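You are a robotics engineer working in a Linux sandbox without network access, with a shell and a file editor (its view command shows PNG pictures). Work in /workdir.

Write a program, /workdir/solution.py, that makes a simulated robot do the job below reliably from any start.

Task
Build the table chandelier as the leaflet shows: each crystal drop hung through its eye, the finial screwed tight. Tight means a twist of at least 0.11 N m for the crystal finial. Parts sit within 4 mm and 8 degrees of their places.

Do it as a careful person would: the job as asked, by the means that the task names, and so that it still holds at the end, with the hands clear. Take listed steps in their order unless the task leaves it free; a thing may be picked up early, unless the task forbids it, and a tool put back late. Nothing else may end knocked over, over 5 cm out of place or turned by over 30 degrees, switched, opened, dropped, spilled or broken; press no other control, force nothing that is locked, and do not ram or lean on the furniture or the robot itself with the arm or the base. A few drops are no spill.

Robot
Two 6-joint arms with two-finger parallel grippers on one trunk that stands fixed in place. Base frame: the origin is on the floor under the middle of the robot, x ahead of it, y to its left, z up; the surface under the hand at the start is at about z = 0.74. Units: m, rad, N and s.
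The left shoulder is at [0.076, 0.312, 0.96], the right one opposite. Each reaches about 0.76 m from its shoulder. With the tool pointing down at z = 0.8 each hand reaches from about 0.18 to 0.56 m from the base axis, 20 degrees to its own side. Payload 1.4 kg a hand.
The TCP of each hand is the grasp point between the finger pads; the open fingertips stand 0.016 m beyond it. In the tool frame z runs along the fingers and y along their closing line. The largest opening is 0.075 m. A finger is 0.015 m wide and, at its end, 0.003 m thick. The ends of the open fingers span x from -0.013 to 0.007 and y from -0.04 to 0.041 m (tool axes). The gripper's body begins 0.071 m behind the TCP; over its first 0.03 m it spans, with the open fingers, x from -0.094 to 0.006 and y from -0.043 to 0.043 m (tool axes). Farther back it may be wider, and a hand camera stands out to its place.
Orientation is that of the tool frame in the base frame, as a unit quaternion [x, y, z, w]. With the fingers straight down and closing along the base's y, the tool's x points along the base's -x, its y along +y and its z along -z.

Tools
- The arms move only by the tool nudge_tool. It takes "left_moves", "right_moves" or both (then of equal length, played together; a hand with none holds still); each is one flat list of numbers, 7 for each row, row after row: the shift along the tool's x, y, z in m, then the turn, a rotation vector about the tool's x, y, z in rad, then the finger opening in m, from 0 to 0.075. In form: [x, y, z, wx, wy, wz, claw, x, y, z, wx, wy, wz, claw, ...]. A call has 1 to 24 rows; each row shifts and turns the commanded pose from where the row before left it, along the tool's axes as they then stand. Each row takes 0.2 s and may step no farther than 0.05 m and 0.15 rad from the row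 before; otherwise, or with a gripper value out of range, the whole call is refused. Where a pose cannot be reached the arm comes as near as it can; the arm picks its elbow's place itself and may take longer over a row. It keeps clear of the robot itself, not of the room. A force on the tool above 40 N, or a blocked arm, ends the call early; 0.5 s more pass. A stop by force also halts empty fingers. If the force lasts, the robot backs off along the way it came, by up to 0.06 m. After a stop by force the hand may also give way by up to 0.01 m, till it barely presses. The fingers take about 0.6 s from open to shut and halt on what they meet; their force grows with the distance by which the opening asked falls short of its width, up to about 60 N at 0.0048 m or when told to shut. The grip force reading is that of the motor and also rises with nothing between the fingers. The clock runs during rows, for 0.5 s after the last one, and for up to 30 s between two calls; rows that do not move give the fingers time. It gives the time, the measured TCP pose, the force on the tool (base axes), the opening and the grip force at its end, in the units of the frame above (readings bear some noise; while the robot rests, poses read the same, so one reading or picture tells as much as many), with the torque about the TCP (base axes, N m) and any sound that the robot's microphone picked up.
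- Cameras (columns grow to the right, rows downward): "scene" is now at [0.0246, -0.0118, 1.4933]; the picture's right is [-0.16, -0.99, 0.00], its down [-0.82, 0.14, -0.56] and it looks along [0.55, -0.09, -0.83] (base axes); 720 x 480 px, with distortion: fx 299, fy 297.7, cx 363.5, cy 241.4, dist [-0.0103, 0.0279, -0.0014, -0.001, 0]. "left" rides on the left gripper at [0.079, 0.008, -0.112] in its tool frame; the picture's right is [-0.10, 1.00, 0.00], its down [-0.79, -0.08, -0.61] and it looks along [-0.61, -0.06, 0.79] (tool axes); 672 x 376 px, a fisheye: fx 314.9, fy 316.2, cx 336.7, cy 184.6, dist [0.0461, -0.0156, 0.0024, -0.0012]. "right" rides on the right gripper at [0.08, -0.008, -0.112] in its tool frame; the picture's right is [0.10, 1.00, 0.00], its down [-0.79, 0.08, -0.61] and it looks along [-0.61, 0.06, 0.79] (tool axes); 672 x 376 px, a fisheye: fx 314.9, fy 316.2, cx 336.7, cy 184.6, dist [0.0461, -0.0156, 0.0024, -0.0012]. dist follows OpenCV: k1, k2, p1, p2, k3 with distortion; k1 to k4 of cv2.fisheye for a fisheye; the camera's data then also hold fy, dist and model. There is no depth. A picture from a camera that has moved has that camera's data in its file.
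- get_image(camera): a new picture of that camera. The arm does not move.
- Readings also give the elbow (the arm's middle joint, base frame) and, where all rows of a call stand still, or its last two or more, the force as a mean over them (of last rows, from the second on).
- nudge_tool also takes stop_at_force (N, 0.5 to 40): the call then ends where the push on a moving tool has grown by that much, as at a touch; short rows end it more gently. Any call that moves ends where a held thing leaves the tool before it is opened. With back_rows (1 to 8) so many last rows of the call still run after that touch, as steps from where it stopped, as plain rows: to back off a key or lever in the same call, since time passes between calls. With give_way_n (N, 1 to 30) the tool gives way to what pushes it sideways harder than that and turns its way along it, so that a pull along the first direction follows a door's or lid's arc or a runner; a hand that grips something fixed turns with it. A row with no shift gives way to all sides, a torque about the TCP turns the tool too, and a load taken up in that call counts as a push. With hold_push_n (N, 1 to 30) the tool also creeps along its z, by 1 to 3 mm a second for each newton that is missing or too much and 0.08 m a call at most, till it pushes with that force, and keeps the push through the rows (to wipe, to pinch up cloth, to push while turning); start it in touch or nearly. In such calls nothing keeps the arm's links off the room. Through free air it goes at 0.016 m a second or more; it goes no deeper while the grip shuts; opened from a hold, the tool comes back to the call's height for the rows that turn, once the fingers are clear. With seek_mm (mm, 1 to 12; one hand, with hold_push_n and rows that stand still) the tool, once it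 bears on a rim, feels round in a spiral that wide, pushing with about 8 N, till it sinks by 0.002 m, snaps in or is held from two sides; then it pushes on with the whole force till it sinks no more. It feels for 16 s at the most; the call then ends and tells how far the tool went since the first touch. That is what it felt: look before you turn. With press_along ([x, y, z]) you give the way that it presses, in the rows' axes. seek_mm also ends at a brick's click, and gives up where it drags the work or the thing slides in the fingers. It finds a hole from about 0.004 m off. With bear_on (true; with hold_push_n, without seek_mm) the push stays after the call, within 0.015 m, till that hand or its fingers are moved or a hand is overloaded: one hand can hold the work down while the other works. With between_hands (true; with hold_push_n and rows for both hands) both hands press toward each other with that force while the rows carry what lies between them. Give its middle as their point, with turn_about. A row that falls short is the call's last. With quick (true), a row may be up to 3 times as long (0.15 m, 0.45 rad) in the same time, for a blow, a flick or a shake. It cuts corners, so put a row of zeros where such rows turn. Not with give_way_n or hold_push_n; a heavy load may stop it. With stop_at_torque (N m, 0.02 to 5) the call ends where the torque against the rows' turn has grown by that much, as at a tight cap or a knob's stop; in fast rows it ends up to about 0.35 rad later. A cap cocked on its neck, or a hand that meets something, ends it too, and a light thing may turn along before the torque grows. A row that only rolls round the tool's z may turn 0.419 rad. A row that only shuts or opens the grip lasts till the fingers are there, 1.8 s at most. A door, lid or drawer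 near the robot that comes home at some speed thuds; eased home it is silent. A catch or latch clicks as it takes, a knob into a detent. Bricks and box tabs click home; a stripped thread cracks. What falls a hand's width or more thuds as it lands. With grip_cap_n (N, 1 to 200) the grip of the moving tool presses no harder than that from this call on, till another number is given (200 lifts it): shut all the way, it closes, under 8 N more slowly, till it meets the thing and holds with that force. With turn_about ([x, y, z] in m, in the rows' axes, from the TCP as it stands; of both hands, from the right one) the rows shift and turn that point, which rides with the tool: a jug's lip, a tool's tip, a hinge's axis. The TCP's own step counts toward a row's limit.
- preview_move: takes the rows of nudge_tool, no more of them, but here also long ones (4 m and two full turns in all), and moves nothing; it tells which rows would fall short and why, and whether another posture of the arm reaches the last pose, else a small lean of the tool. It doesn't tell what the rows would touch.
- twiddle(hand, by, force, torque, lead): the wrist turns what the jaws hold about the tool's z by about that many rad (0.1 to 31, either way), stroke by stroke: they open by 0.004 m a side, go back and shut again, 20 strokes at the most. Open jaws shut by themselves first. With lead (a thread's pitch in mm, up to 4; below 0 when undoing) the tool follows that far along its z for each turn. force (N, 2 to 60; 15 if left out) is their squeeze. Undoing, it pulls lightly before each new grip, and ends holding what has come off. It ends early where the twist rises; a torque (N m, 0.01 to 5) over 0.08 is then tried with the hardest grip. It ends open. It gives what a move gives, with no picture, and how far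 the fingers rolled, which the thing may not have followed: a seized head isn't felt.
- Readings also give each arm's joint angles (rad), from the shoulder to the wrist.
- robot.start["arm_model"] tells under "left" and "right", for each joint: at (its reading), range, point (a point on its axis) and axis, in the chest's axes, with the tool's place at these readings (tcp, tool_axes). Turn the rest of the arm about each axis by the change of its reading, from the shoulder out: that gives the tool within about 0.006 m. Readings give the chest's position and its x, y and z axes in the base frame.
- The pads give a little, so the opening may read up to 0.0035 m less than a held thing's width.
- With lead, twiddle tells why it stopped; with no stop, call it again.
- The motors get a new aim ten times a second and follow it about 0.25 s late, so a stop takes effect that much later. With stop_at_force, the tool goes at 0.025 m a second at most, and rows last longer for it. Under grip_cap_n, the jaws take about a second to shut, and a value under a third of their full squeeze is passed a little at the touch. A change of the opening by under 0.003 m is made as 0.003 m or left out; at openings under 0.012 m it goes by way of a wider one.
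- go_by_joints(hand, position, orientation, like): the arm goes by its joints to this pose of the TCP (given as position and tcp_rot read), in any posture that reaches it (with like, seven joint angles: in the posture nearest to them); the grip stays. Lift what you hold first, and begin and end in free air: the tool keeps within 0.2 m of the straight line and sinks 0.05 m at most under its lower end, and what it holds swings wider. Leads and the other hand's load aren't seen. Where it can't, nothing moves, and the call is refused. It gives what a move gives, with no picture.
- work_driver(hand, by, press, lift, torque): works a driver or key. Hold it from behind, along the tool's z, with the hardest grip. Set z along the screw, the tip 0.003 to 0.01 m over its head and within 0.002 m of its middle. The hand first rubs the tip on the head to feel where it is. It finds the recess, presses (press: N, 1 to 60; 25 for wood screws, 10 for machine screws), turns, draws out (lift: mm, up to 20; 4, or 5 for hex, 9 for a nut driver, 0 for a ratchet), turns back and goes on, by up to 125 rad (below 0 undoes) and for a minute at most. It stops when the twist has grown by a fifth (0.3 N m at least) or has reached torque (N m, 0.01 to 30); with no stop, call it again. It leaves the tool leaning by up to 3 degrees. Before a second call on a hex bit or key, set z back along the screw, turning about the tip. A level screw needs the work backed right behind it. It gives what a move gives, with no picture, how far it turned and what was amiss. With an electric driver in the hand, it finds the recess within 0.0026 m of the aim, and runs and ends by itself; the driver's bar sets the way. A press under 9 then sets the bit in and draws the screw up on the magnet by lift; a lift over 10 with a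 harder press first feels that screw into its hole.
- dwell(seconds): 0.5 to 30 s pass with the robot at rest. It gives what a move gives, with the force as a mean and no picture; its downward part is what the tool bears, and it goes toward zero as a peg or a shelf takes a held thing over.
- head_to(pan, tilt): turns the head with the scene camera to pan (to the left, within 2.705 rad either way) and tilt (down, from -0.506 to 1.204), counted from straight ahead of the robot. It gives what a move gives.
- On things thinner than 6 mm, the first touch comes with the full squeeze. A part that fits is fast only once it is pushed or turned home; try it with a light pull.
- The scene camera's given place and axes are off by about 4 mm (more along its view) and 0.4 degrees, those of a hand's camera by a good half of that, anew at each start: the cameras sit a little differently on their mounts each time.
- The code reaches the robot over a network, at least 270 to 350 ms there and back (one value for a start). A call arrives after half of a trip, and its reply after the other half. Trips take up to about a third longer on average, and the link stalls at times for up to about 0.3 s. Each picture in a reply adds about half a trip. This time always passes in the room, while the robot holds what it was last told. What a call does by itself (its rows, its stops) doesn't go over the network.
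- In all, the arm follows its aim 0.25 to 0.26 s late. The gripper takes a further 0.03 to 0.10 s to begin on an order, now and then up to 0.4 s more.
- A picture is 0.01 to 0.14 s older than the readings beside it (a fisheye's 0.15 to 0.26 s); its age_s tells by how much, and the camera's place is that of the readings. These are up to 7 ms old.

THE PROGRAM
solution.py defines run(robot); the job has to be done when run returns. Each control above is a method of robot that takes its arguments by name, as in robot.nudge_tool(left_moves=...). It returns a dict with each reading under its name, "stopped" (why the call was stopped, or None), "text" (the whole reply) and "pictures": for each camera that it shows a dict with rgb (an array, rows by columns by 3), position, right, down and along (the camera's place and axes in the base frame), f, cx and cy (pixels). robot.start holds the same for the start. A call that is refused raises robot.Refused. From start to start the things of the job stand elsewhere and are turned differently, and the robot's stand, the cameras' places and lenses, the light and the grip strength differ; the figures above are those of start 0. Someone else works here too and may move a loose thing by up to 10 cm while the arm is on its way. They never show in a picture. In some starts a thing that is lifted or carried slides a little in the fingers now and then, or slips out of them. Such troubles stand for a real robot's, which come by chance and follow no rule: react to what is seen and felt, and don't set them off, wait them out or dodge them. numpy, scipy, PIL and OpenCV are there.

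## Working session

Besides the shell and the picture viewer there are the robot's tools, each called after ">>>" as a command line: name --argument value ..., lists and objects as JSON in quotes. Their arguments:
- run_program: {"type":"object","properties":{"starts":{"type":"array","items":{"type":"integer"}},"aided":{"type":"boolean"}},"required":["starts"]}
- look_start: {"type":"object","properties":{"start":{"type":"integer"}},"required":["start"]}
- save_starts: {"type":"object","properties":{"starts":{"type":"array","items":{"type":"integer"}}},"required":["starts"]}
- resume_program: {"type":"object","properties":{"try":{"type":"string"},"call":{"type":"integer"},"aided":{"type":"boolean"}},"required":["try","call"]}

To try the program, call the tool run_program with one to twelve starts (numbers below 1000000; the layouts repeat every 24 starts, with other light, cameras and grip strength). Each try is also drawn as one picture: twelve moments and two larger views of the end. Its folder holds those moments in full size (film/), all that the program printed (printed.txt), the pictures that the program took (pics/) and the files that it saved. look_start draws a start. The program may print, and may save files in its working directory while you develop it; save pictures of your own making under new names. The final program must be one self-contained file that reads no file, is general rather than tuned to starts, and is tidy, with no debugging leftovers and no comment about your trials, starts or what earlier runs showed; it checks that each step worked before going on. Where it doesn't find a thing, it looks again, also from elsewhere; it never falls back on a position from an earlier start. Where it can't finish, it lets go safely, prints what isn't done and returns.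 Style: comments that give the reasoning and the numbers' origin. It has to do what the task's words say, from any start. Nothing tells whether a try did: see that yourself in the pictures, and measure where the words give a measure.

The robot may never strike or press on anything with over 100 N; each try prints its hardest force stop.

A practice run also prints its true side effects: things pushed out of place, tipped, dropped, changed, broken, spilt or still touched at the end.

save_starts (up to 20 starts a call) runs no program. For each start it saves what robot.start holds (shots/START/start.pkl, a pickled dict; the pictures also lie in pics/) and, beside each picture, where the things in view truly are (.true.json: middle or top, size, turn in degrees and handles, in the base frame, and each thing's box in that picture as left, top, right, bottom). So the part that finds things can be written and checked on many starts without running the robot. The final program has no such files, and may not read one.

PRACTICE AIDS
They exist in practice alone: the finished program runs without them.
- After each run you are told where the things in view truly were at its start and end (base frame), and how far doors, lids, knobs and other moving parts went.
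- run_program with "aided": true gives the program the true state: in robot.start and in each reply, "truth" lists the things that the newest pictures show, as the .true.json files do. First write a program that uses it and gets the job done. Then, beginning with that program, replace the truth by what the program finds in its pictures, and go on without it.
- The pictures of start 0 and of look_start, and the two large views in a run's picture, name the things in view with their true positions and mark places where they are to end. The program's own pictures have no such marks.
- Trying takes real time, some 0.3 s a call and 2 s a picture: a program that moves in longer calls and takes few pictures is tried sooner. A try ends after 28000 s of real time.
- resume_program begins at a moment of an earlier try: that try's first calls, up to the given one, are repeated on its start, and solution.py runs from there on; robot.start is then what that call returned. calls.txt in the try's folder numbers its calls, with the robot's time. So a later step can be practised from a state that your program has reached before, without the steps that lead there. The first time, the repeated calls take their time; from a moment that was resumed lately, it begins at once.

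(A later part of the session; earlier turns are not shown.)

```bash
cd /workdir && cat src/80_job.py
```

```text
# ---------------------------------------------------------------------------
# The job, step by step as in the leaflet.
# ---------------------------------------------------------------------------

SPACER_BOTTOM = COLLAR_TOP + HUB_HEIGHT
SMALL_STAR_BOTTOM = SPACER_BOTTOM + SPACER_HEIGHT
FINIAL_HOME = SMALL_STAR_BOTTOM + HUB_HEIGHT + SLEEVE_END       # the middle of its ball, over the foot's underside
THREAD_TRAVEL, THREAD_PITCH = 6.5 * MM, 1.25 * MM
# The task asks for 0.11 N m. The wrist's reading scatters by 0.04, and at about
# 0.25 the foot turns on the table, which keeps the thread from being overdone.
TIGHT = 0.17


class Job(Handler):
    ATTEMPTS = 8

    def __init__(self, robot):
        super().__init__(robot)
        self.tight = False

    def places_for_foot(self):
        """Free places on the table, those best in both arms' reach first."""
        places = grid((0.15, 0.25), 10 * MM) + [self.table_edge + 0.22, 0, TABLE]
        free = np.ones(len(places), bool)
        for thing in self.placed([self.foot, *self.riders(self.foot), *self.riders(self.rack)]):
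            # The foot has to be clear of the mat, and the large star with a hand at it of all else.
            room = 0.072 if thing is self.mat or thing.place[2] > TABLE + 5 * MM and self.on_mat(thing.place, 0) else 0.115
            free &= thing.parts[0].distance(carry(inverse(thing.pose), places)) > room
        places = places[free]
        if not len(places):
            raise Trouble("there is no free place for the foot")
        strain = [norm((places - hand.linkage.base)[:, :2]) / reach for hand, reach in ((self.right, 0.42), (self.left, 0.48))]
        return places[np.argsort(np.max(strain, axis=0))]

    def tend_foot(self):
        """Know the foot's pose, and have it where both arms reach all of the chandelier."""
        far = norm((self.foot.place - self.right.linkage.base)[:2]) - norm((self.foot.place - self.left.linkage.base)[:2])
        hand = self.left if self.right.load or far > 0.15 and not self.left.load else self.right
        self.engage(hand)
        self.measure_foot(hand)
        place = self.places_for_foot()[0]
        if norm((self.foot.place - place)[:2]) > 25 * MM and self.spacer.base is None:
            self.move_foot(hand, place)
            self.measure_foot(hand)
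        self.foot_ready = True

    def measure_foot(self, hand):
        if self.large_star.built_in:
            self.examine(hand, self.large_star, self.foot)
        else:
            self.measure_stem(hand)

    def move_foot(self, hand, place):
        """Carry the foot by its stem, just above the table. It is turned so that the stem will hide no eye from the left arm."""
        foot, start, options = self.foot, self.foot.pose, []
        for first, last, pitch in product(range(4), range(4), range(30, 71, 5)):
            grip = spin(first * np.pi / 2) @ STEM_HOLD.grip(pitch * DEG)
            goal = standing(place, self.left.bearing(place) + 18 * DEG + last * np.pi / 2)
            back = -0.05 * (start @ grip)[:3, 2]
            poses = [shifted(start @ grip, 0.02 * Z), shifted(start @ grip, back), goal @ grip]
            swing = abs(wrap(yaw_of(goal) - yaw_of(start)))
            options.append((self.ease(hand, poses, foot) - 0.01 * abs(pitch - 45) - 0.25 * swing, grip, back, goal))
        _, grip, back, goal = max(options, key=lambda option: option[0])
        self.take(hand, foot, grip, back)
        start = foot.pose
        for lift in mm(10, 25, 45, 80):
            path = hand.line(shifted(start @ grip, lift * Z), shifted(goal @ grip, lift * Z))
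            if path is not None and self.clearances(hand, path).min() > 4 * MM:
                break
        else:
            raise Trouble("there is no free way for the foot")
        for T, speed in ((start, 0.01), (goal, 0.06)):
            aim = shifted(T @ grip, lift * Z)
            hand.slide(aim, speed)
            # The arm is led for the foot's weight, so without that it rises too far.
            if hand.tool[2, 3] > aim[2, 3] + 6 * MM:
                raise Trouble("the foot slides in the fingers")
            hand.settle(aim, 2 * MM)
        hand.slide(shifted(goal @ grip, -2 * MM * Z), 0.01, free=False)
        self.release_foot(hand)

    def release_foot(self, hand):
        """Without the lead for its weight, the arm lets the foot sink onto the table."""
        hand.drive.bear(0)
        hand.rest()
        while hand.tool[2, 3] < hand.whence[2, 3] - 5 * MM:
            hand.rest()
        stem = carry(hand.held, STEM_HOLD.height * Z)
        self.relocate(self.foot, standing(np.r_[stem[:2], TABLE], yaw_of(hand.held)), on_table(7, 3))
        self.let_go(hand, -0.05 * hand.tool[:3, 2])

    def stack(self, hand, thing, bottom, tip):
        """Put a star or the spacer over the stem, so that its underside rests at this height."""
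        if thing.lies and not hand.load:
            self.stand_up(hand, thing)
        depths = np.array([STEM_TOP, THREAD_START, STEM_SHOULDER - 8 * MM, bottom]) - bottom
        guides = [self.foot] if thing is self.large_star else [self.large_star, self.foot]
        self.install(hand, thing, Fitting(self.foot, [pose((bottom - tip) * Z)], tip * Z, depths, guides, (20, 30, 35, 40, 45, 50)))
        if thing is self.spacer:
            self.foot.parts = foot_parts(with_stem=False)

    @staticmethod
    def hanging(drop, base, seats, guides):
        """The drop's point finds the way in; 11 mm further on, its whole width has to pass."""
        reach = DROP_REACH[drop.colour]
        depths = [reach - BEAD_RISE, reach - BEAD_RISE - 11 * MM, 0]
        return Fitting(base, seats, -reach * Z, depths, guides, (20, 30, 10, 40, 50, 60), short=1.5 * MM)

    def hang(self, hand, drop, star):
        taken = [other.seat[:3, 3] for other in self.riders(star) if other.built_in]
        if not taken:
            self.examine(hand, star, self.foot)
        places = EYES[drop.colour] + (EYE_TOP + BEAD_RISE) * Z
        seats = [pose(place) for place in places if all(norm(place - other) > 10 * MM for other in taken)]
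        self.install(hand, drop, self.hanging(drop, star, seats, [star, self.foot]))

    def crown(self, hand, finial):
        """Set the finial on the thread's end and screw it down."""
        if finial.seat is None:
            if finial.lies and not hand.load:
                self.stand_up(hand, finial)
            start = FINIAL_HOME + THREAD_TRAVEL
            fitting = Fitting(self.foot, [pose(start * Z)], -SLEEVE_END * Z, [STEM_TOP + SLEEVE_END - start],
                              [self.small_star, self.foot], (15, 20, 10, 25, 30, 35, 40, 50))
            self.bring(hand, finial, fitting)
            self.find_thread(hand, fitting)
            self.release(hand)
            finial.built_in = True
            self.shake(self.foot, on_table(2, 2))
        self.screw(hand, finial)

    def find_thread(self, hand, fitting):
        """The thread's end enters the finial by only 3 mm, too little to see or feel for sure. So the finial
        is set on it, given part of a turn and pulled lightly: if the hand cannot rise, the thread has caught."""
        middle, point = fitting.goal(hand, 0), fitting.point(hand)
        angles = [angle for angle in np.arange(-50, -10, 10) * DEG
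                  if self.ease(hand, [swung(middle, self.foot.place, angle * share) for share in (0.5, 1)], self.finial) > 0.1]
        if not angles:
            raise Trouble(f"the {hand.name} hand has no room to turn the finial")
        # The first aims lie short, as the hand swings forward by some 1.5 mm on its way down.
        for offset in mm((-1.5, 0, 0), (-2.5, -1, 0), (-2.5, 1, 0), (-1, -2, 0), (-1, 2, 0), (0.5, 0, 0)):
            aim = shifted(middle, turn(heading_of(middle)[0] * Z) @ offset)
            hand.settle(shifted(aim, 8 * MM * Z), 0.8 * MM, point, upright=0.3)
            hand.slide(shifted(aim, -2 * MM * Z), 0.01, free=False)
            hand.swing(shifted(hand.tool, -3 * MM * Z), carry(hand.tool, point), angles[0], 0.08)
            if not hand.rises(2.5):
                return
            hand.swing(hand.tool, carry(hand.tool, point), -angles[0], 0.15)
        raise Trouble("the finial does not find the thread")

    def screw(self, hand, finial):
        """Stroke by stroke the hand swings round the stem's axis, which works at any pitch of the tool. It
        turns clockwise in steps of 20 degrees, pressing lightly, and feels the twist after each."""
        def height():
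            return (finial.place - self.foot.place)[2] - FINIAL_HOME

        def at(yaw, above):
            return standing(carry(self.foot.pose, (FINIAL_HOME + above) * Z), yaw) @ grip

        def swing(start, end, above, speed):
            hand.swing(at(start, above), carry(self.foot.pose, FINIAL_HOME * Z), end - start, speed)

        def twist():
            z = hand.tool[:3, 2]
            return np.dot(hand.reply[hand.name + "_torque"], z) / z[2]

        ahead, options = hand.bearing(self.foot.place), []
        for pitch in range(10, 51, 5):
            grip = FINIAL_HOLD.grip(pitch * DEG)
            yaws = [yaw for yaw in ahead + np.arange(80, -81, -20) * DEG
                    if self.ease(hand, [at(yaw, 0), at(yaw, THREAD_TRAVEL)], finial) > 0.25]
            if len(yaws) > 1 and self.ease(hand, [at(ahead, 40 * MM)], finial) > 0.1:
                options.append((len(yaws) - pitch / 4, grip, yaws))
        if not options:
            raise Trouble(f"the {hand.name} hand has no room to turn the finial")
        _, grip, yaws = max(options, key=lambda option: option[0])
        hand.set_claw(FINIAL_HOLD.opening)
        self.visit(hand, lambda: at(ahead, 40 * MM), [finial, self.small_star])
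        hand.safe_height = at(ahead, 40 * MM)[2, 3]
        hand.settle(at(ahead, 40 * MM), 2.5 * MM)
        hand.slide(at(ahead, height()))
        yaw, turned = ahead, 0
        while not self.tight:
            if turned > 2 * np.pi * (THREAD_TRAVEL / THREAD_PITCH + 3):
                raise Trouble("the finial does not get tight")
            swing(yaw, yaws[0], height(), 0.15)
            self.expect(hand, finial, self.small_star)
            hand.settle(at(yaws[0], height()), 1 * MM)
            self.grasp(hand, finial)
            hand.drive.bear(-2)
            yaw, firm = yaws[0], 0
            while firm < 3 and yaw > yaws[-1] + 1e-6:
                # A high reading has to last through two more short steps.
                step = 4 * DEG if firm else min(20 * DEG, yaw - yaws[-1])
                swing(yaw, yaw - step, height(), 0.08)
                yaw, firm = yaw - step, (firm + 1) * (twist() > TIGHT)
            self.tight, turned = firm == 3, turned + yaws[0] - yaw
            sunk = np.clip(THREAD_PITCH * (yaws[0] - yaw) / (2 * np.pi), 0, max(height(), 0))
            finial.guess = shifted(finial.guess, -sunk * Z)
            finial.shake(spread((0.1, 0.1, 0.4), 0))
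            self.shake(self.foot, on_table(1, 1))
            hand.drive.bear(0)
            hand.rest()
            hand.set_claw(FINIAL_HOLD.opening)
        swing(yaw, ahead, height(), 0.15)
        hand.slide(at(ahead, 40 * MM))
        hand.safe_height = 0.0
        self.shake(self.foot, on_table(1, 10))
        self.examine(hand, finial, self.small_star)
        if height() > 2.5 * MM:
            self.tight = False
            raise Trouble("the finial is stiff but not down")
        finial.built_in = True

    def withdraw(self, hand):
        """After a trouble: stop pressing, learn whether the load is still there, and rise out of harm's way."""
        hand.anchor()
        if hand.load and not hand.load.thing.hold.fits(hand.opening):
            self.lose_load(hand)
        elif hand.load and hand.load.thing is self.foot:
            self.release_foot(hand)
        hand.drive.bear(hand.load.weight if hand.load else 0)
        # A load that is caught on something is left there, or it would take that along.
        if hand.load and hand.safe_height and not hand.rises(3.5):
            hand.rest()
            self.lose_load(hand)
        if not hand.load and hand.claw == 0:
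            hand.drive.bear(0)
            hand.set_claw(min(hand.opening + 14 * MM, hand.OPEN))
        rise = hand.safe_height - hand.tool[2, 3]
        if rise > 0:
            path = hand.line(hand.tool, shifted(hand.tool, rise * Z))
            hand.run(np.linspace(hand.true_q, self.raised(hand, hand.true_q, rise), 10) if path is None else path, 0.03, free=False)
        hand.safe_height = 0.0

    def prepare(self, hand):
        """Before each attempt at a step: find whatever is lost, and see to the foot."""
        if any(thing.lost for thing in self.things):
            scene = self.survey()
            for thing in self.things:
                if thing.lost:
                    self.find(self.left if thing in self.drops else self.right, thing, scene)
        if not self.foot_ready:
            self.tend_foot()
        self.engage(hand)

    def persist(self, step, hand, thing, *more):
        """Try a step until it has worked."""
        missed = None
        for attempt in range(self.ATTEMPTS):
            self.failures = attempt
            try:
                if attempt:
                    self.withdraw(self.left)
                    self.withdraw(self.right)
                self.prepare(hand)
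                return step(hand, thing, *more)
            except (Trouble, self.robot.Refused) as new:
                trouble = new
                print(f"Trouble with the {thing.name}: {trouble}")
            if isinstance(trouble, Lost):
                # First it is taken that what the thing rests on was moved, then that it has come off.
                if trouble.thing is missed and not missed.built_in:
                    missed.rest_on(None)
                missed = trouble.thing
                missed.root.lost = True
            elif isinstance(trouble, Missed) and trouble.thing.base is None:
                trouble.thing.lost = True
        raise Trouble(f"the {thing.name} could not be put in place")

    def hang_all(self, colour, star):
        for drop in self.drops:
            if drop.colour == colour:
                self.persist(self.hang, self.left, drop, star)

    def build(self):
        left, right = self.left, self.right
        left.anchor()
        right.anchor()
        self.persist(self.stack, right, self.large_star, COLLAR_TOP, 0)
        self.hang_all("pink", self.large_star)
        self.hang_all("clear", self.large_star)
        self.persist(self.stack, right, self.spacer, SPACER_BOTTOM, -SPACER_HEIGHT / 2)
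        self.persist(self.stack, right, self.small_star, SMALL_STAR_BOTTOM, 0)
        self.hang_all("purple", self.small_star)
        self.persist(self.crown, right, self.finial)

    def leave(self, hand):
        """Put down what the hand still holds, and take the hand clear of the table."""
        self.withdraw(hand)
        thing = hand.load and hand.load.thing
        if thing in self.drops:
            self.insert(hand, thing, self.hanging(thing, self.rack, [thing.slot], [self.rack]))
        elif thing:
            self.set_down(hand, [resting(thing, hand.held[:3, :3], place) for place in self.free_places(hand, 0.03)])
        self.park(hand)


def run(robot):
    job = Job(robot)
    try:
        job.build()
    except (Trouble, robot.Refused) as trouble:
        print(f"Gave up: {trouble}")
    for hand in (job.left, job.right):
        try:
            job.leave(hand)
        except (Trouble, robot.Refused) as trouble:
            print(f"The {hand.name} hand could not leave: {trouble}")
    undone = [f"the {thing.name} is not in place" for thing in job.things
              if thing.hold and thing is not job.foot and not thing.built_in] + ["the finial is not tight"] * (not job.tight)
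    print("Not done: " + "; ".join(undone) if undone else "The chandelier is built.")
```

```bash
cd /workdir && cat src/75_handler.py
```

```text
# ---------------------------------------------------------------------------
# Taking things and putting them in place.
# ---------------------------------------------------------------------------

STAR_PLAY = spread((0.3, 0.3, 0.1), (0.3, 0.3, 2.5))      # how far a touch moves a star on the stem
LIFT = 35 * MM


class Fitting:
    """How a thing is built in: the thing that it goes on, and its possible poses in that one's frame;
    the point of it that has to find the way in; its heights over the seat at the entrance and at the later
    checks; the things that show the way; the tool's pitches in degrees, the handiest first; and by how much
    the hand aims short, because a load swings forward as the arm starts down."""

    def __init__(self, base, seats, tip, depths, guides, pitches, short=0.0):
        self.base, self.seats, self.tip, self.depths = base, seats, tip, depths
        self.guides, self.pitches, self.short = guides, pitches, short
        self.rise = depths[0] + 25 * MM
        self.seat = None        # the one that is chosen

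    @property
    def targets(self):
        return [self.base.pose @ seat for seat in self.seats]

    def goal(self, hand, height):
        """The tool's pose with the load at this height. Once it is in, it takes its base along to the middle of that one's play."""
        T = (self.base.pose if height > 0 else self.base.home) @ self.seat @ inverse(hand.load.grip)
        return shifted(T, height * Z - (height > 0) * self.short * radial(heading_of(T)[0]))

    def point(self, hand):
        return carry(hand.load.grip, self.tip)

    def lodge(self, thing):
        """Believe a thing to be on the chosen seat, within its play."""
        thing.put(self.base.pose @ self.seat, spread((0.6, 0.6, 0.4), (0.7, 0.7, 3)), self.base, self.seat)


def resting(thing, R, place):
    """The pose in which a thing, turned by R, rests on something level at this place."""
    return pose(place - min((carry(part.at, part.points) @ R[2]).min() for part in thing.parts) * Z, R)


class Handler(Seeker):
    def ease(self, hand, poses, thing):
        """1 if these tool poses are well within reach and 10 mm clear of all but the thing; 0 or less if they won't do."""
        solved = [hand.solve(T) for T in poses]
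        room = min(room for _, room in solved) - 0.06
        if room < 0:
            return room - 1
        gap = self.clearances(hand, [q for q, _ in solved], thing.hold.opening, [thing], False).min()
        return min(1, room / 0.25, gap / (10 * MM))

    def best_turn(self, hand, thing, poses, grip, rise):
        """Of these poses of a thing, each in all the turns in which it looks the same, the one that serves best for
        a grip and the way straight up from there, and how well it does. The hand had best point the way of its arm
        and close along a level line."""
        options = []
        for T, yaw in product(poses, np.arange(0, 2 * np.pi, thing.symmetry or 10 * DEG)):
            tool = T @ spin(yaw) @ grip
            awkward = 0.15 * abs(wrap(heading_of(tool)[0] - hand.bearing(T[:3, 3]))) + 1.5 * abs(tool[2, 1])
            # After a failure chance has a say, so that the next attempt is not the same.
            options.append((awkward + 0.06 * self.failures * self.chance.random(), T @ spin(yaw), tool))
        best = -np.inf, poses[0]
        for awkward, T, tool in sorted(options, key=lambda option: option[0]):
            if 1 - awkward > best[0] and tool[2, 2] < 0:
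                ease = self.ease(hand, [shifted(tool, height * Z) for height in (5 * MM, 0.4 * rise, rise)], thing)
                best = max(best, (ease - awkward, T), key=lambda option: option[0])
        return best

    def plan(self, hand, thing, pitches, lift, targets, rise):
        """The grip that serves best both where the thing is and at one of the targets; None if none will do."""
        best = 0, None
        for rank, pitch in enumerate(pitches):
            for heading in np.arange(0, thing.symmetry or 1e-3, 30 * DEG):
                grip = spin(heading) @ thing.hold.grip(pitch * DEG)
                here, start = self.best_turn(hand, thing, [thing.pose], grip, lift)
                if here - 0.03 * rank > best[0]:
                    score = min(here, self.best_turn(hand, thing, targets, grip, rise)[0]) - 0.03 * rank
                    best = max(best, (score, inverse(thing.pose) @ start @ grip), key=lambda option: option[0])
            if best[0] > 0.87 - 0.03 * rank:
                break
        return best[1]

    def free_places(self, hand, radius):
        """Some places on the table or the mat where a thing of this radius is clear of all others, handiest first."""
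        places = grid((0.15, 0.5), 10 * MM) + [self.table_edge + 0.18 + radius, 0, TABLE]
        places = places[(places[:, 1] > self.mat.place[1] - 0.12) & (places[:, 1] < self.rack.place[1] + 0.12)]
        on_mat = self.on_mat(places, radius)
        places[on_mat, 2], gaps = MAT_TOP, np.full(len(places), 3 * radius)
        for thing, height in product(self.placed(), (5 * MM, 0.1)):
            local = carry(inverse(thing.pose), places + height * Z)
            for part in thing.parts:
                gaps = np.minimum(gaps, np.where(on_mat & (part is self.mat.parts[0]), np.inf, part.distance(local)))
        places, gaps, chosen = places[gaps > radius], gaps[gaps > radius], []
        for place in places[np.argsort(np.abs(norm((places - hand.linkage.base)[:, :2]) - 0.37) - gaps)]:
            if len(chosen) < 6 and all(norm(place - other) > 0.05 for other in chosen):
                chosen.append(place)
        if not chosen:
            raise Trouble("there is no free place on the table")
        return chosen

    def grasp(self, hand, thing):
        hand.set_claw(0, thing.hold.force)
        if not thing.hold.fits(hand.opening):
            raise Missed(thing)

    def take(self, hand, thing, grip, approach=45 * MM * Z):
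        """`grip` is the tool's pose in the thing's frame, `approach` the way from there to where the hand waits first."""
        hand.set_claw(thing.hold.opening)
        self.visit(hand, lambda: shifted(thing.pose @ grip, approach), [thing, *filter(None, [thing.base])])
        hand.settle(shifted(thing.pose @ grip, approach), 2.5 * MM)
        hand.safe_height = (thing.pose @ grip)[2, 3] + 60 * MM
        hand.slide(thing.pose @ grip)
        if hand.off(thing.pose @ grip) > 7 * MM:
            raise Missed(thing)
        self.look(hand, thing)
        hand.settle(thing.pose @ grip, 1 * MM)
        self.grasp(hand, thing)
        # The fingers centre it between them; along them it stays where it was.
        off, origin = (inverse(hand.tool) @ thing.pose @ grip)[:3, 3], thing.base
        thing.rest_on(None)
        hand.load = Load([thing, *self.riders(thing)], self.whole(thing), pose(off * [1, 0, 1]) @ inverse(grip), origin)
        hand.drive.bear(hand.load.weight)

    def pick_up(self, hand, thing, pitches, targets, rise, lift=LIFT):
        """Take a thing so that it can go to one of the targets. If it lies awkwardly, it is first laid down anew."""
        grip = self.plan(hand, thing, pitches, lift, targets, rise)
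        if grip is None and thing.lies:
            self.lay_anew(hand, thing)
            grip = self.plan(hand, thing, pitches, lift, targets, rise)
        if grip is None:
            raise Trouble(f"the {hand.name} hand cannot take the {thing.name} to its place")
        self.lift(hand, thing, grip, lift)

    def lift(self, hand, thing, grip, by):
        self.take(hand, thing, grip)
        hand.safe_height = hand.tool[2, 3] + by
        hand.slide(shifted(hand.tool, by * Z), 0.025)
        hand.safe_height = 0.0
        self.see_load(hand, self.look(hand)[0])

    def see_load(self, hand, picture):
        """Measure how the load sits in the fingers. Their pads fix its place between them and two of its turns.
        It may have slid downward, as far as that shows from the camera, or tipped about their closing line."""
        load, R = hand.load, hand.tool[:3, :3]
        others = [(other.parts, other.pose) for other in self.placed((self.mat, self.leaflet))]
        firm, aslant = turned_doubt(spread((1, 0.5, 1), (1, 2, 1)), R), norm(unit(hand.held[:3, 3] - picture.eye)[:2])
        loose = firm + spread((0, 0, 5 * aslant), 0) + turned_doubt(spread(0, (0, 3, 0)), R)
        fit = locate(picture, load.parts, hand.tool @ load.taken, firm, others)
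        if fit.share < GOOD_SHARE or norm((fit.pose - hand.tool @ load.taken)[:3, 3]) > 2 * MM:
            moved = best_fit(locate(picture, load.parts, changed(hand.held, np.r_[0, 0, 0, tip * DEG * R[:, 1]]), loose, others)
                             for tip in (0, -7, 7))
            if moved.share >= max(GOOD_SHARE, fit.share - 0.05):
                fit, load.taken = moved, inverse(hand.tool) @ moved.pose
        if fit.share >= good_share(load.parts):
            load.grip = inverse(hand.tool) @ fit.pose

    def let_go(self, hand, away=45 * MM * Z):
        hand.drive.bear(0)
        hand.rest()
        hold, hand.load = hand.load.thing.hold, None
        hand.set_claw(hold.opening)
        hand.slide(shifted(hand.tool, away))
        hand.safe_height = 0.0

    def set_down(self, hand, targets):
        """Put the load on the table, in that one of these poses which suits the hand best."""
        thing = hand.load.thing
        T = self.best_turn(hand, thing, targets, inverse(hand.load.grip), LIFT)[1]
        self.travel(hand, shifted(T @ inverse(hand.load.grip), 25 * MM * Z), 0.15)
        self.see_load(hand, self.look(hand, self.mat)[0])
        goal = T @ inverse(hand.load.grip)
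        hand.safe_height = goal[2, 3] + LIFT
        hand.settle(shifted(goal, 6 * MM * Z), 1 * MM)
        hand.slide(shifted(goal, -2 * MM * Z), 0.01, free=False)
        thing.put(pose(np.r_[hand.held[:2, 3], T[2, 3]], T[:3, :3]), on_table(2, 4) if tilt_of(T) < 0.1 else spread(2, 4))
        self.let_go(hand)

    def lay_anew(self, hand, thing):
        """Turn a lying thing so that it can be gripped with the fingers at 50 degrees to its axis."""
        lying = [resting(thing, turn(yaw * DEG * Z) @ thing.pose[:3, :3], place)
                 for place in self.free_places(hand, 0.04) for yaw in range(0, 360, 30)]
        rated = [(self.best_turn(hand, thing, [T], thing.hold.grip(50 * DEG), LIFT)[0], T) for T in lying]
        targets = [T for score, T in rated if score > 0.7 * max(score for score, _ in rated) > 0]
        pitches = [sign * pitch for pitch in (80, 95, 65, 110, 50, 125) for sign in (1, -1)]
        grip = self.plan(hand, thing, pitches, LIFT, targets, LIFT) if targets else None
        if grip is None:
            raise Trouble(f"the {hand.name} hand cannot get at the {thing.name}")
        self.lift(hand, thing, grip, LIFT)
        self.set_down(hand, targets)
        self.examine(hand, thing)

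    def stand_up(self, hand, thing):
        """The hand cannot tip a lying thing up and also reach the stem with it, so it is stood on the table first."""
        targets = [resting(thing, np.eye(3), place) for place in self.free_places(hand, 0.025)]
        if not hand.load:
            self.pick_up(hand, thing, (50, -30, 45, -25, 55, -35, 60, -20), targets, LIFT)
        self.set_down(hand, targets)
        self.confirm(hand, thing)

    def bring(self, hand, thing, fitting):
        """Take a thing and hold it just over the entrance to its seat."""
        entrance = fitting.depths[0]
        if not hand.load:
            self.pick_up(hand, thing, fitting.pitches, fitting.targets, fitting.rise, entrance + 15 * MM if thing.base else LIFT)
        target = self.best_turn(hand, thing, fitting.targets, inverse(hand.load.grip), fitting.rise)[1]
        fitting.seat, hand.load.fitting = inverse(fitting.base.pose) @ target, fitting
        self.visit(hand, lambda: fitting.goal(hand, fitting.rise), fitting.guides, 0.15)
        hand.safe_height = fitting.goal(hand, fitting.rise)[2, 3]
        hand.settle(fitting.goal(hand, entrance + 9 * MM), 1.5 * MM, fitting.point(hand), upright=0.3)
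        self.see_load(hand, self.expect(hand, *fitting.guides))

    def lower(self, hand, fitting):
        entrance, *further = fitting.depths
        hand.settle(fitting.goal(hand, entrance + 5 * MM), 0.8 * MM, fitting.point(hand), upright=0.3)
        if fitting.base.base:
            self.shake(fitting.base, STAR_PLAY)
        for height in (*further, -2 * MM):
            goal = fitting.goal(hand, height)
            hand.slide(goal, 0.025 if height <= 0 else 0.01, free=False)
            # The arm gives way by 5 mm for each newton, so this shows a part that has met a rim.
            if height >= 0 and norm(hand.miss(goal, fitting.point(hand))[:3]) > 6 * MM:
                self.foot_ready = False
                raise Trouble(f"the {hand.load.thing.name} does not go down")

    def release(self, hand):
        hand.load.fitting.lodge(hand.load.thing)
        self.let_go(hand)

    def insert(self, hand, thing, fitting):
        self.bring(hand, thing, fitting)
        self.lower(hand, fitting)
        self.release(hand)

    def install(self, hand, thing, fitting):
        """Put a thing on its seat, unless an earlier attempt has, and see that it sits there."""
        if thing.seat is None:
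            self.insert(hand, thing, fitting)
        self.confirm(hand, thing, *fitting.guides)
        if norm(thing.place - carry(thing.base.pose, thing.seat[:3, 3])) > 3.5 * MM:
            thing.seat = None
            raise Trouble(f"the {thing.name} is not in its place")
        thing.built_in = True

    def lose_load(self, hand):
        """What gets away over the place that it was going to or came from has most likely
        ended up there; anything else has to be looked for under the hand's last way."""
        load, thing, place = hand.load, hand.load.thing, hand.held[:3, 3]
        if load.fitting and norm((place - carry(load.fitting.base.pose, load.fitting.seat[:3, 3]))[:2]) < 8 * MM:
            load.fitting.lodge(thing)
        elif norm((place - thing.place)[:2]) < 8 * MM:
            thing.rest_on(load.origin)
            self.shake(thing, on_table(2, 3))
        else:
            under = (place + carry(hand.whence, load.grip[:3, 3]))[:2] / 2
            self.relocate(thing, standing(np.r_[under, TABLE], yaw_of(hand.held)), on_table(30, 10))
            thing.lost = True
        hand.load = None
```

```bash
cd /workdir && cat src/50_hand.py src/60_workshop.py
```

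```text
# ---------------------------------------------------------------------------
# Moving an arm. Its joints are soft and stick, so each is led by as much as its
# friction holds it back, and the readings at the end of each move teach how
# much that is.
# ---------------------------------------------------------------------------

class Trouble(Exception):
    """A step did not go as planned."""


class NoWay(Trouble):
    """A move was not made, as it is out of reach or would hit something."""


class Lost(Trouble):
    def __init__(self, thing):
        super().__init__(f"the {thing.name} is not where it was believed to be")
        self.thing = thing


class Missed(Trouble):
    def __init__(self, thing):
        super().__init__(f"the fingers missed the {thing.name}")
        self.thing = thing


def surface(parts, spacing):
    """Points all over these parts, about `spacing` apart, their corners included."""
    corners, found = [], []
    for part in parts:
        points = carry(part.at, part.points)
        (corners if len(points) <= 8 else found).append(points)
        for a, b, c in points[ConvexHull(points).simplices]:
            steps = np.linspace(0, 1, int(2 * max(norm(b - a), norm(c - a)) / spacing) + 2)
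            u, v = (w[np.add.outer(steps, steps) < 1.0001] for w in np.meshgrid(steps, steps))
            found.append(a + np.outer(u, b - a) + np.outer(v, c - a))
    found = np.vstack(found)
    return np.vstack([*corners, found[np.unique(np.floor(found / spacing), axis=0, return_index=True)[1]]])


def eased(path, lengths, per_row):
    """Rows along a path of joint angles, starting and ending slowly, at most `per_row` of its length each."""
    along = np.r_[0, np.cumsum(lengths)]
    times = np.linspace(0, 1, max(2, int(np.ceil(1.5 * along[-1] / per_row))) + 1)
    return np.transpose([np.interp(along[-1] * times ** 2 * (3 - 2 * times), along, joint) for joint in path.T])


class Hold:
    """How a thing is gripped: the point of it that comes between the pads, how far that lies beyond the TCP
    along the fingers, its width, the room left on either side before closing, the squeeze and its weight in N."""

    def __init__(self, height, beyond, width, margin, force, weight):
        self.height, self.beyond, self.width, self.force, self.weight = height, beyond, width, force, weight
        self.opening = width + 2 * margin

    def grip(self, pitch):
        """The tool's pose in the thing's frame."""
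        return pose(self.height * Z, attitude(0, pitch)) @ pose(-self.beyond * Z)

    def fits(self, opening):
        """The pads give by up to 3.5 mm."""
        return -4 * MM < opening - self.width < 2.5 * MM


STEM_HOLD = Hold(0.145, 3 * MM, STEM_SIDE, 8 * MM, 200, 7.2)
LARGE_STAR_HOLD = Hold(14 * MM, 10 * MM, 2 * HUB_RADIUS, 7 * MM, 35, 0.95)
SMALL_STAR_HOLD = Hold(14 * MM, 10 * MM, 2 * HUB_RADIUS, 7 * MM, 35, 0.5)
SPACER_HOLD = Hold(3 * MM, 7 * MM, 2 * SPACER_RADIUS, 7 * MM, 25, 0.45)
FINIAL_HOLD = Hold(0, 7 * MM, 2 * FINIAL_RADIUS, 8 * MM, 25, 0.4)
BEAD_HOLD = Hold(0, 11 * MM, 2 * BEAD_RADIUS, 6 * MM, 45, 0.15)      # firmly, or the bead rolls between the pads


class Load:
    """What a hand holds: a thing and its riders, its pose in the tool's frame, and what it rested on."""

    def __init__(self, things, parts, grip, origin):
        self.things, self.thing, self.parts, self.grip, self.origin = things, things[0], parts, grip, origin
        self.weight = sum(thing.hold.weight for thing in things)
        self.taken = grip       # as it was gripped, or last found to have slid to
        self.fitting = None     # where it is going
        self.points = surface(parts, 6 * MM)


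class Drive(Belief):
    """By how much each joint's command has to lead it, in rad: a bias, its friction
    in the way it goes, and the sag under a load. The first values were measured."""

    STIFFNESS = np.array([80, 80, 80, 10, 10, 10])      # N m a rad
    SAG = np.array([0, 0.5, 0.6, 0, 7, 0]) * 1e-3       # rad for each N m of the arm's own weight
    BINDING = np.array([0, 1.6, 1.1, 4, 0, 0]) * 1e-3   # rad more of friction for each N m that a joint bears

    def __init__(self, linkage):
        super().__init__()
        self.linkage = linkage
        self.bias = self.add(np.full(6, 0.0015))
        self.friction = self.add(np.full(6, 0.0015), np.array([5.5, 8.5, 6.2, 8, 10, 8.5]) * 1e-3)
        self.weight = self.add([0.0])

    def bear(self, newtons):
        self.fade(self.weight, 0.0, [[(0.1 * newtons) ** 2]])
        self.values[self.weight] = newtons

    def jacobian(self, q):
        T, points, axes = self.linkage.forward(q)
        return np.c_[np.cross(axes, T[:3, 3] - points), axes].T

    def scatter(self, q):
        """Each move misses by 0.7 mm at the tool and 0.0015 rad in each joint. These are the joints' shares of it."""
        return np.c_[0.7 * MM * np.linalg.inv(self.jacobian(q))[:, :3], 0.0015 * np.eye(6)]

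    def slopes(self, q, way):
        return np.c_[np.eye(6), np.diag(way), self.jacobian(q)[2] / self.STIFFNESS]

    def lead(self, q, way):
        own, slopes = self.linkage.weight_torques(q), self.slopes(q, way)
        borne = own + self.values[self.weight] * slopes[:, -1] * self.STIFFNESS
        return slopes @ self.values - self.SAG * own + self.BINDING * np.abs(borne) * way

    def learn(self, q, way, short, moved, last_step):
        """A joint that stayed put tells something only if it was led enough to move; one that came in fast, little."""
        self.fade(self.bias, 1.0, 0.0002 ** 2 * np.eye(6))
        before, deviations = self.values.copy(), np.hypot(norm(self.scatter(q)), 0.1 * last_step)
        for k, slopes in enumerate(self.slopes(q, way)):
            if way[k] and (moved[k] or short[k] * way[k] > 0):
                self.measure(slopes, np.clip(short[k], -0.02, 0.02) - slopes @ (self.values - before), deviations[k])


class Hand(ArmModel):
    OPEN = 0.075
    ROWS = 24               # at most, in one call
    LAG = np.array([0, 0, 0, 0.7, 0.7, 0.6])     # rows by which the wrist's joints trail the others
    FINGER_POINTS = surface(gripper_parts(0, 1)[-3:], 6 * MM)
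    BODY_POINTS = surface(gripper_parts(0, 1)[:2] + CAMERA_PARTS + [FINGER_RACKS], 9 * MM)

    def __init__(self, name, robot, belief):
        super().__init__(name, robot.start, belief)
        self.robot, self.load, self.drive = robot, None, Drive(self.linkage)
        self.reply = robot.start
        self.command = self.read_pose()
        self.claw = self.OPEN
        self.calibrated = False
        self.whence = self.tool     # where it was before its last call
        self.safe_height = 0.0      # while it works in a tight place: how far it has to rise to be free

    @property
    def opening(self):
        return self.reply[self.name + "_gripper_width"]

    @property
    def true_q(self):
        return self.q + self.errors(self.q, self.last_way)

    @property
    def held(self):
        """The pose of its load."""
        return self.tool @ self.load.grip

    def bearing(self, place):
        """The direction in which the arm points to reach a place."""
        return np.arctan2(*(place - self.linkage.base)[1::-1])

    def read_pose(self):
        return pose(self.reply[self.name + "_position"], Rotation.from_quat(self.reply[self.name + "_tcp_rot"]).as_matrix())

    def read(self, reply, by_way_of=()):
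        """Take in a reply. The readings planned on the way tell which way each joint last went."""
        self.reply = reply
        q = self.linkage.angles(reply[self.name + "_joint angles"])
        for k, planned in enumerate(by_way_of):
            self.moved_to(planned + (q - by_way_of[-1]) * k / len(by_way_of))
        self.moved_to(q)

    def anchor(self):
        """Rows are steps from the commanded pose, which no reading tells. Where it
        is in doubt, it is set anew to where the hand stands."""
        self.command = self.read_pose()
        self.read(self.robot.go_by_joints(hand=self.name, position=self.command[:3, 3].tolist(),
                                          orientation=Rotation.from_matrix(self.command[:3, :3]).as_quat().tolist(),
                                          like=self.reply[self.name + "_joint angles"]))

    def send(self, commands, by_way_of=(), **options):
        """Command these poses, one a row. The robot rounds rows to four decimals, so the same is done here."""
        rows, self.whence = [], self.tool
        for T in commands:
            before, change = self.command, change_between(self.command, T)
            count = int(max(norm(change[:3]) / 0.048, norm(change[3:]) / 0.145)) + 1
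            for k in range(1, count + 1):
                step = change_between(np.eye(4), inverse(self.command) @ changed(before, change * k / count)).round(4)
                self.command = self.command @ changed(np.eye(4), step)
                rows.append([*step, self.claw])
        for first in range(0, len(rows), self.ROWS):
            moves = np.ravel(rows[first:first + self.ROWS]).tolist()
            reply = self.robot.nudge_tool(**{self.name + "_moves": moves}, **options)
            if reply["stopped"] or "out of reach" in reply["text"]:
                self.read(reply)
                raise Trouble(f"the {self.name} arm was stopped: {reply['stopped'] or 'out of reach'}")
        self.read(reply, by_way_of)
        if self.load and not self.load.thing.hold.fits(self.opening):
            raise Trouble(f"the {self.load.thing.name} has slipped out")

    def follow(self, path, free=True):
        """Go through these true joint angles, one a row, the first being the present
        ones. A move is `free` if neither the hand nor its load is meant to touch anything."""
        path, start = np.vstack([path, path[-1], path[-1]]), self.q
        lash, way, readings, commands = self.last_way, np.zeros(6), [], []
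        idle = np.ptp(path, axis=0) < self.STEP
        for before, q, after in zip(np.vstack([path[0], path]), path, path[1:]):
            # The slack is taken up a row ahead, and a joint that stops stays led the way it went.
            step = np.where(idle, 0, after - q)
            way = np.where(np.abs(step) > 5e-5, np.sign(step), way)
            lash = np.where(way == 0, lash, way)
            readings.append(np.where(idle, self.q, q - self.errors(q, lash)))
            commands.append(readings[-1] + self.drive.lead(q, way) + self.LAG * (after - before) / 2)
        # The last row lets up, so that nothing creeps on while a picture is taken.
        commands += [commands[-1], readings[-1] + self.drive.lead(path[-1], 0 * way)]
        self.send([self.linkage.forward(q)[0] for q in commands], readings)
        if free:
            short = readings[-1] - self.q
            # In free air, the worst of thousands of moves misses by 15 mm.
            if norm(self.drive.jacobian(self.q)[:3] @ short) > 18 * MM:
                raise Trouble(f"the {self.name} arm does not get where it is sent")
            self.drive.learn(self.q, way, short, np.abs(self.q - start) > 0.002, path[-3] - path[-4])

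    def rest(self):
        """Stop pressing on anything: aim at where the hand stands."""
        self.send([self.linkage.forward(self.q + self.drive.lead(self.q, np.zeros(6)))[0]])

    def lengths(self, path):
        """Of a path's steps, as the way of the tool plus 0.2 m for each rad that it turns."""
        poses = [self.linkage.forward(q)[0] for q in path]
        changes = np.array([change_between(a, b) for a, b in zip(poses, poses[1:])])
        return np.hypot(norm(changes[:, :3]), 0.2 * norm(changes[:, 3:])) + 1e-9

    def run(self, path, speed, free=True):
        """Along a dense path of true joint angles, at up to `speed` m a second."""
        lengths = self.lengths(path)
        # A way too long for one call is gone in pieces that each start and end slowly.
        pieces = int(1.5 * lengths.sum() / (0.2 * speed) / (self.ROWS - 6)) + 1
        ends = np.searchsorted(np.cumsum(lengths), np.arange(1, pieces) * lengths.sum() / pieces) + 1
        for first, last in zip([0, *ends], [*ends, len(lengths)]):
            self.follow(eased(path[first:last + 1], lengths[first:last], 0.2 * speed), free)

    def line(self, start, end):
        """True joint angles along the straight way between two tool poses, or None if out of reach."""
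        change = change_between(start, end)
        count = int(max(norm(change[:3]) / (8 * MM), norm(change[3:]) / 0.05)) + 2
        solved = [self.solve(changed(start, change * share)) for share in np.linspace(0, 1, count)]
        if min(room for _, room in solved[1:]) > 0.02:
            return np.array([q for q, _ in solved])

    def slide(self, T, speed=0.06, free=True):
        """Go straight to a true pose."""
        path = self.line(self.tool, T)
        if path is None:
            raise NoWay(f"a pose is out of the {self.name} arm's reach")
        self.run(path, speed, free)

    def swing(self, T, pivot, angle, speed):
        """From pose T round the vertical through a point."""
        angles = np.linspace(0, angle, int(abs(angle) / (5 * DEG)) + 2)
        self.run(np.array([self.solve(swung(T, pivot, a))[0] for a in angles]), speed, free=False)

    def rises(self, newtons):
        """Whether the hand makes half of the way that this upward force would take it. The arm is stiffer
        along the fingers than across, so merely aiming higher would also drag a fixed thing sideways."""
        height, lever = self.tool[2, 3], self.drive.jacobian(self.q)[2]
        step = newtons * lever / self.drive.STIFFNESS
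        self.run(np.linspace(self.true_q, self.true_q + step, 5), 0.025, free=False)
        return self.tool[2, 3] - height > lever @ step / 2

    def miss(self, T, point):
        """The shift that takes a point of the tool to where it would be at pose T, and
        the turn that is missing, as the shift which it causes 25 mm away."""
        tool = self.tool
        return np.r_[carry(T, point) - carry(tool, point), 0.025 * change_between(tool, T)[3:]]

    def off(self, T, point=(0, 0, 0)):
        return norm(self.miss(T, point))

    def settle(self, T, within=0.8 * MM, point=(0, 0, 0), upright=1.0, tries=6):
        """Correct what a move has missed. Each joint that moves adds its own scatter, so only
        those are moved that are worth it. `upright` is how much an error in height counts."""
        weights = np.array([1, 1, upright, 1, 1, 1])
        for _ in range(tries):
            miss = weights * self.miss(T, point)
            if norm(miss) <= within:
                return
            if norm(miss) > 6 * MM:
                self.slide(T)
                continue
            tool, points, axes = self.frames()
            effects = weights * np.c_[np.cross(axes, carry(tool, point) - points), 0.025 * axes]
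            options, scatter = [], self.drive.scatter(self.q)
            for chosen in np.array(list(product((0, 1), repeat=6))[1:]):
                some = chosen[:, None] * effects
                steps = np.linalg.solve(some @ some.T + 1e-4 * np.eye(6), some @ miss)
                options.append((norm(miss - steps @ some) ** 2 + np.sum((some.T @ scatter) ** 2), steps))
            left, steps = min(options, key=lambda option: option[0])
            if left > 0.8 * miss @ miss:
                return
            self.follow([self.true_q, self.true_q + steps])

    def set_claw(self, opening, force=None):
        self.claw = opening
        self.send([self.command] * (3 if force else 1), **({"grip_cap_n": force} if force else {}))

    def hull(self, opening, with_load=True):
        """Points on the gripper and its load in the tool's frame, and how much room each needs beyond the rest."""
        finger = self.FINGER_POINTS + opening / 2 * Y
        points = [finger, finger * [1, -1, 1], self.BODY_POINTS * [1, self.side, 1]]
        if self.load and with_load:
            points.append(carry(self.load.grip, self.load.points))
        extra = [np.clip(-0.08 * some[:, 2] - 1 * MM, 0, 8 * MM) * (k < 3) for k, some in enumerate(points)]
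        return np.vstack(points), np.concatenate(extra)

    def links(self):
        """The whole arm as an obstacle to the other one: parts in the base frame."""
        T, points, _ = self.frames()
        parts = [part.moved(T) for part in gripper_parts(self.opening, self.side) + CAMERA_PARTS]
        return parts + [block("dark", mm(-45, 45), mm(-45, 45), (-0.03, norm(b - a) + 0.03), pose(a, turn_between(Z, b - a)))
                        for a, b in zip(points[1:4], points[2:5])]


# ---------------------------------------------------------------------------
# The workshop: the things, looking at them, and ways that keep clear of them.
# ---------------------------------------------------------------------------

GOOD_SHARE = 0.6        # right fits bear out 0.7 of an outline or more, wrong ones little over half at best
FAINT_SHARE = 0.45      # glass, and white beads before the white leaflet, show less of theirs
WIDE_BERTH = 30 * MM    # more clearance than this is worth no detour


def on_table(shift, yaw):
    """The doubt about a thing that stands on something level (mm, degrees)."""
    return spread((shift, shift, 0.3), (0.05, 0.05, yaw))


def good_share(parts):
    return FAINT_SHARE if parts[0].stuff in ("glass", "white") else GOOD_SHARE


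def turned_doubt(doubt, R):
    both = np.kron(np.eye(2), R)
    return both @ doubt @ both.T


class Drop(Thing):
    def __init__(self, colour, hole, rack):
        super().__init__(colour + " drop", drop_parts(colour), rack.belief, 0, BEAD_HOLD)
        self.colour, self.slot = colour, pose(rack_place(colour, hole))
        self.put(rack.pose @ self.slot, np.zeros((6, 6)), rack)

    def rest_on(self, base, seat=None):
        super().rest_on(base, seat)
        self.parts = drop_parts(self.colour, alone=base is None)


class Workshop:
    def __init__(self, robot):
        self.robot, self.belief = robot, Belief()
        self.left, self.right = Hand("left", robot, self.belief), Hand("right", robot, self.belief)
        self.things = []
        self.foot = self.add("foot", foot_parts(with_stem=False), 0, STEM_HOLD)
        self.large_star = self.add("large star", star_parts([*EYES["pink"], *EYES["clear"]]), np.pi / 2, LARGE_STAR_HOLD)
        self.small_star = self.add("small star", star_parts(EYES["purple"]), np.pi / 2, SMALL_STAR_HOLD)
        self.spacer = self.add("spacer", spacer_parts(), 0, SPACER_HOLD)
        self.finial = self.add("finial", finial_parts(), 0, FINIAL_HOLD)
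        self.rack = self.add("rack", rack_parts())
        self.mat = self.add("mat", mat_parts())
        self.leaflet = self.add("leaflet", leaflet_parts())
        self.drops = [Drop(colour, hole, self.rack) for colour, hole in product(RACK_ROWS, range(4))]
        self.things += self.drops
        self.table_edge = None
        self.failures = 0           # of the present step
        self.chance = np.random.default_rng(0)
        self.foot_ready = False     # its pose is known exactly, and it stands where the work is to be done

    def add(self, name, parts, *more):
        self.things.append(Thing(name, parts, self.belief, *more))
        return self.things[-1]

    def other(self, hand):
        return self.left if hand is self.right else self.right

    def placed(self, but=()):
        held = [thing for hand in (self.left, self.right) if hand.load for thing in hand.load.things]
        return [thing for thing in self.things if thing not in (*but, *held)]

    def riders(self, base):
        direct = [thing for thing in self.things if thing.base is base]
        return direct + [rider for thing in direct for rider in self.riders(thing)]

    def whole(self, thing):
        """Its parts and those of its riders, in its frame."""
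        return thing.parts + [part.moved(inverse(thing.pose) @ rider.pose)
                              for rider in self.riders(thing) for part in rider.parts]

    def shake(self, thing, doubt):
        thing.shake(doubt, self.riders(thing))

    def relocate(self, thing, T, doubt):
        """It is now at T, and its riders have gone with it."""
        motion = T @ inverse(thing.pose)
        riders = [(rider, motion @ rider.pose) for rider in self.riders(thing)]
        thing.put(T, doubt)
        for rider, where in riders:
            rider.put(where, spread(0.5, 0.7), rider.base, rider.seat)

    # Looking with a hand's camera.

    def snap(self, hand):
        return Picture(self.robot.get_image(camera=hand.name)["pictures"][hand.name], hand.camera)

    def look(self, hand, *things):
        """Take a picture, improve the belief with these things, and return it and those that were seen."""
        picture = self.snap(hand)
        picture.hide(gripper_parts(hand.opening, hand.side), hand.tool)
        return picture, [thing for thing in things if self.sight(hand, picture, thing)]

    def sight(self, hand, picture, thing):
        """True if the picture shows the thing where it may be, False if it doesn't, None if too little of it is in view."""
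        # The rack's wood is plain; it is the beads in it that show its place well.
        group = [thing, *self.riders(thing)] if thing is self.rack else [thing]
        others = [(other.parts, other.pose) for other in self.placed(group) if other not in (self.mat, self.leaflet)]
        if hand.load:
            others.append((hand.load.parts, hand.tool @ hand.load.grip))
        picture.camera = hand.camera
        sighting = Sighting(hand, thing)
        fit = locate(picture, self.whole(thing) if len(group) > 1 else thing.parts, sighting.expected, sighting.doubt, others)
        # A faint scrap of an outline will do where it is looked for within a few millimetres only.
        vague = np.sqrt(np.trace(sighting.doubt[:3, :3]))
        if fit.in_view < max(16, 0.25 * len(fit.outline.points) * (vague > 6 * MM)):
            return None
        if fit.share < (good_share(thing.parts) if vague > 4 * MM else FAINT_SHARE) or not sighting.allows(fit):
            return False
        sighting.take_in(fit)
        picture.camera = hand.camera
        return True

    def see_fingers(self, hand):
        """The fingers' own outline tells how the camera sits on the gripper."""
        sighting = Sighting(hand, None)
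        fit = locate(self.snap(hand), gripper_parts(hand.opening, hand.side), sighting.expected, sighting.doubt)
        if fit.share >= GOOD_SHARE:
            sighting.take_in(fit)

    def viewpoints(self, hand, target, distance, yaw, pitch):
        """Tool poses that show a point in the free part of the picture beyond the
        fingertips, those nearest to the wish first. Yaw counts from the arm's own direction."""
        options = []
        for far, side, lean in product((0, -0.03, 0.03, -0.06, 0.06, 0.1), range(-90, 91, 15), range(-15, 61, 15)):
            R = attitude(hand.bearing(target) + side * DEG, lean * DEG)
            T = pose(target - R @ ((distance + far) * unit([-0.4, 0, 1]) + hand.mount[:3, 3]), R)
            options.append((np.hypot(side - yaw, 2 * (lean - pitch)) + 500 * abs(far), T))
        return [T for _, T in sorted(options, key=lambda option: option[0])]

    def go_to_view(self, hand, target, distance=0.22, yaw=0, pitch=15):
        for T in self.viewpoints(hand, target, distance, yaw, pitch):
            if self.leeway(hand, [T]) >= WIDE_BERTH:
                return self.travel(hand, T)
        raise NoWay(f"the {hand.name} hand finds no place to look from")

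    # Looking with the scene camera.

    def overview(self):
        for hand in (self.left, self.right):
            self.park(hand)
        self.robot.head_to(pan=-0.1, tilt=0.95)
        return Picture(self.robot.get_image(camera="scene")["pictures"]["scene"])

    @staticmethod
    def scan(picture, parts, height, yaws, xs=(0.28, 0.78), ys=(-0.62, 0.58)):
        """The best fit of a thing that stands anywhere in this part of the table. It is
        gone through in tiles, as a thing's outline changes with the side it is seen from."""
        finds, step = [], 7 * MM
        for y in np.arange(ys[0] + 0.15, ys[1], 0.3):
            poses = [standing((np.mean(xs), y, height), yaw) for yaw in yaws]
            finds += search(picture, parts, poses, grid((np.ptp(xs) / 2, 0.155), step), step, keep=2)
        return best_fit(Fit(picture, parts, T, on_table(10, 6)) for _, T in sorted(finds, key=lambda find: -find[0])[:4])

    @staticmethod
    def front_edge(picture, y, nearest_thing):
        """The x of the table's front edge near y: the sharpest change in a strip that ends before the things."""
        xs = np.arange(0.17, nearest_thing, 2 * MM)
        points = np.stack(np.meshgrid(xs, y + np.linspace(-0.06, 0.06, 13), [TABLE]), -1)[:, :, 0]
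        values = sample(picture.measures[ANY], picture.project(points))
        changes = np.median(norm(values[:, 4:] - values[:, :-4]), axis=0)
        return xs[2:-2][np.flatnonzero(changes > min(0.25, 0.7 * changes.max()))[-1]]

    # Keeping clear.

    def clearances(self, hand, path, opening=None, ignore=(), with_load=True):
        """For each posture, the least gap to the table, the things and the other arm, up to a wide berth."""
        points, extra = hand.hull(hand.opening if opening is None else opening, with_load)
        stand, along = hand.stand, np.linspace(2, 4, 9)
        cloud = []
        for q in path:
            T, joints, _ = hand.linkage.forward(q)
            forearm = np.transpose([np.interp(along, range(6), column) for column in joints.T])
            cloud.append(carry(stand, np.vstack([carry(T, points), forearm])))
        cloud, extra = np.vstack(cloud), np.tile(np.r_[extra, np.full(len(along), 45 * MM)], len(path))
        gaps = cloud[:, 2] - TABLE
        obstacles = [(thing.parts, thing.pose) for thing in self.placed(ignore)]
        obstacles += [(BODY_PARTS, np.eye(4)), (self.other(hand).links(), np.eye(4))]
        for parts, T in obstacles:
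            corners = carry(T, np.vstack([carry(part.at, part.points) for part in parts]))
            low, high = corners.min(0), corners.max(0)
            near = np.arange(len(cloud))
            for axis in (2, 1, 0):
                near = near[np.abs(cloud[near, axis] - (low + high)[axis] / 2) < (high - low)[axis] / 2 + WIDE_BERTH + extra[near]]
            if len(near):
                local = carry(inverse(T), cloud[near])
                gaps[near] = np.min([gaps[near], *(part.distance(local) for part in parts)], axis=0)
        return np.minimum((gaps - extra).reshape(len(path), -1).min(1), WIDE_BERTH)

    def leeway(self, hand, poses, *how, **more):
        """The least clearance over these tool poses; far below 0 if one is out of easy reach."""
        solved = [hand.solve(T) for T in poses]
        if min(room for _, room in solved) < 0.08:
            return -1.0
        return self.clearances(hand, [q for q, _ in solved], *how, **more).min()

    def raised(self, hand, q, by):
        """A posture with the tool higher up. High up the wrist cannot point straight
        down, so the tool leans forward, or else is drawn in, as far as the reach needs."""
        T = hand.stand @ hand.linkage.forward(q)[0]
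        outward = radial(hand.bearing(T[:3, 3]))
        for back, lean in sorted(product(np.arange(0, 0.2, 0.02), (0, 12, 24, 36)), key=lambda way: way[0] + way[1] * 1.5 * MM):
            higher, room = hand.solve(changed(T, np.r_[by * Z - back * outward, lean * DEG * np.cross(outward, Z)]))
            if room > 0.08:
                return higher
        return q

    def route(self, hand, goal):
        """A path by the joints, which cannot leave the reach: straight, or rising at either end
        or both, whichever is shortest when coming near anything counts as a long way round."""
        start, best, least = hand.true_q, None, np.inf
        tightest = min(self.clearances(hand, [start, goal]).min() - 1 * MM, 8 * MM)
        for up, down in sorted(product((0, 0.04, 0.09, 0.16, 0.24), repeat=2), key=sum):
            corners = np.array([start, self.raised(hand, start, up), self.raised(hand, goal, down), goal])
            path = np.vstack([np.linspace(a, b, int(np.abs(b - a).max() / 0.04) + 1, endpoint=False)
                              for a, b in zip(corners, corners[1:])] + [goal])
            lengths = hand.lengths(path)
            if lengths.sum() < least:
                gaps = self.clearances(hand, path)
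                cost = lengths @ (1 + 30 * (1 - gaps[1:] / WIDE_BERTH) ** 2)
                if gaps.min() >= tightest and cost < least:
                    best, least = path, cost
        return best

    def travel(self, hand, T, speed=0.25):
        goal, room = hand.solve(T)
        path = self.route(hand, goal) if room > 0.02 else None
        if path is None:
            raise NoWay(f"the {hand.name} hand finds no free way")
        hand.run(path, speed)

    def park(self, hand):
        """High up at its own side, where it hides nothing from the scene camera."""
        T = pose((0.22, 0.53 * hand.side, 1.0), attitude(45 * DEG * hand.side, 0))
        if hand.off(T) > 0.02:
            self.travel(hand, T)
```

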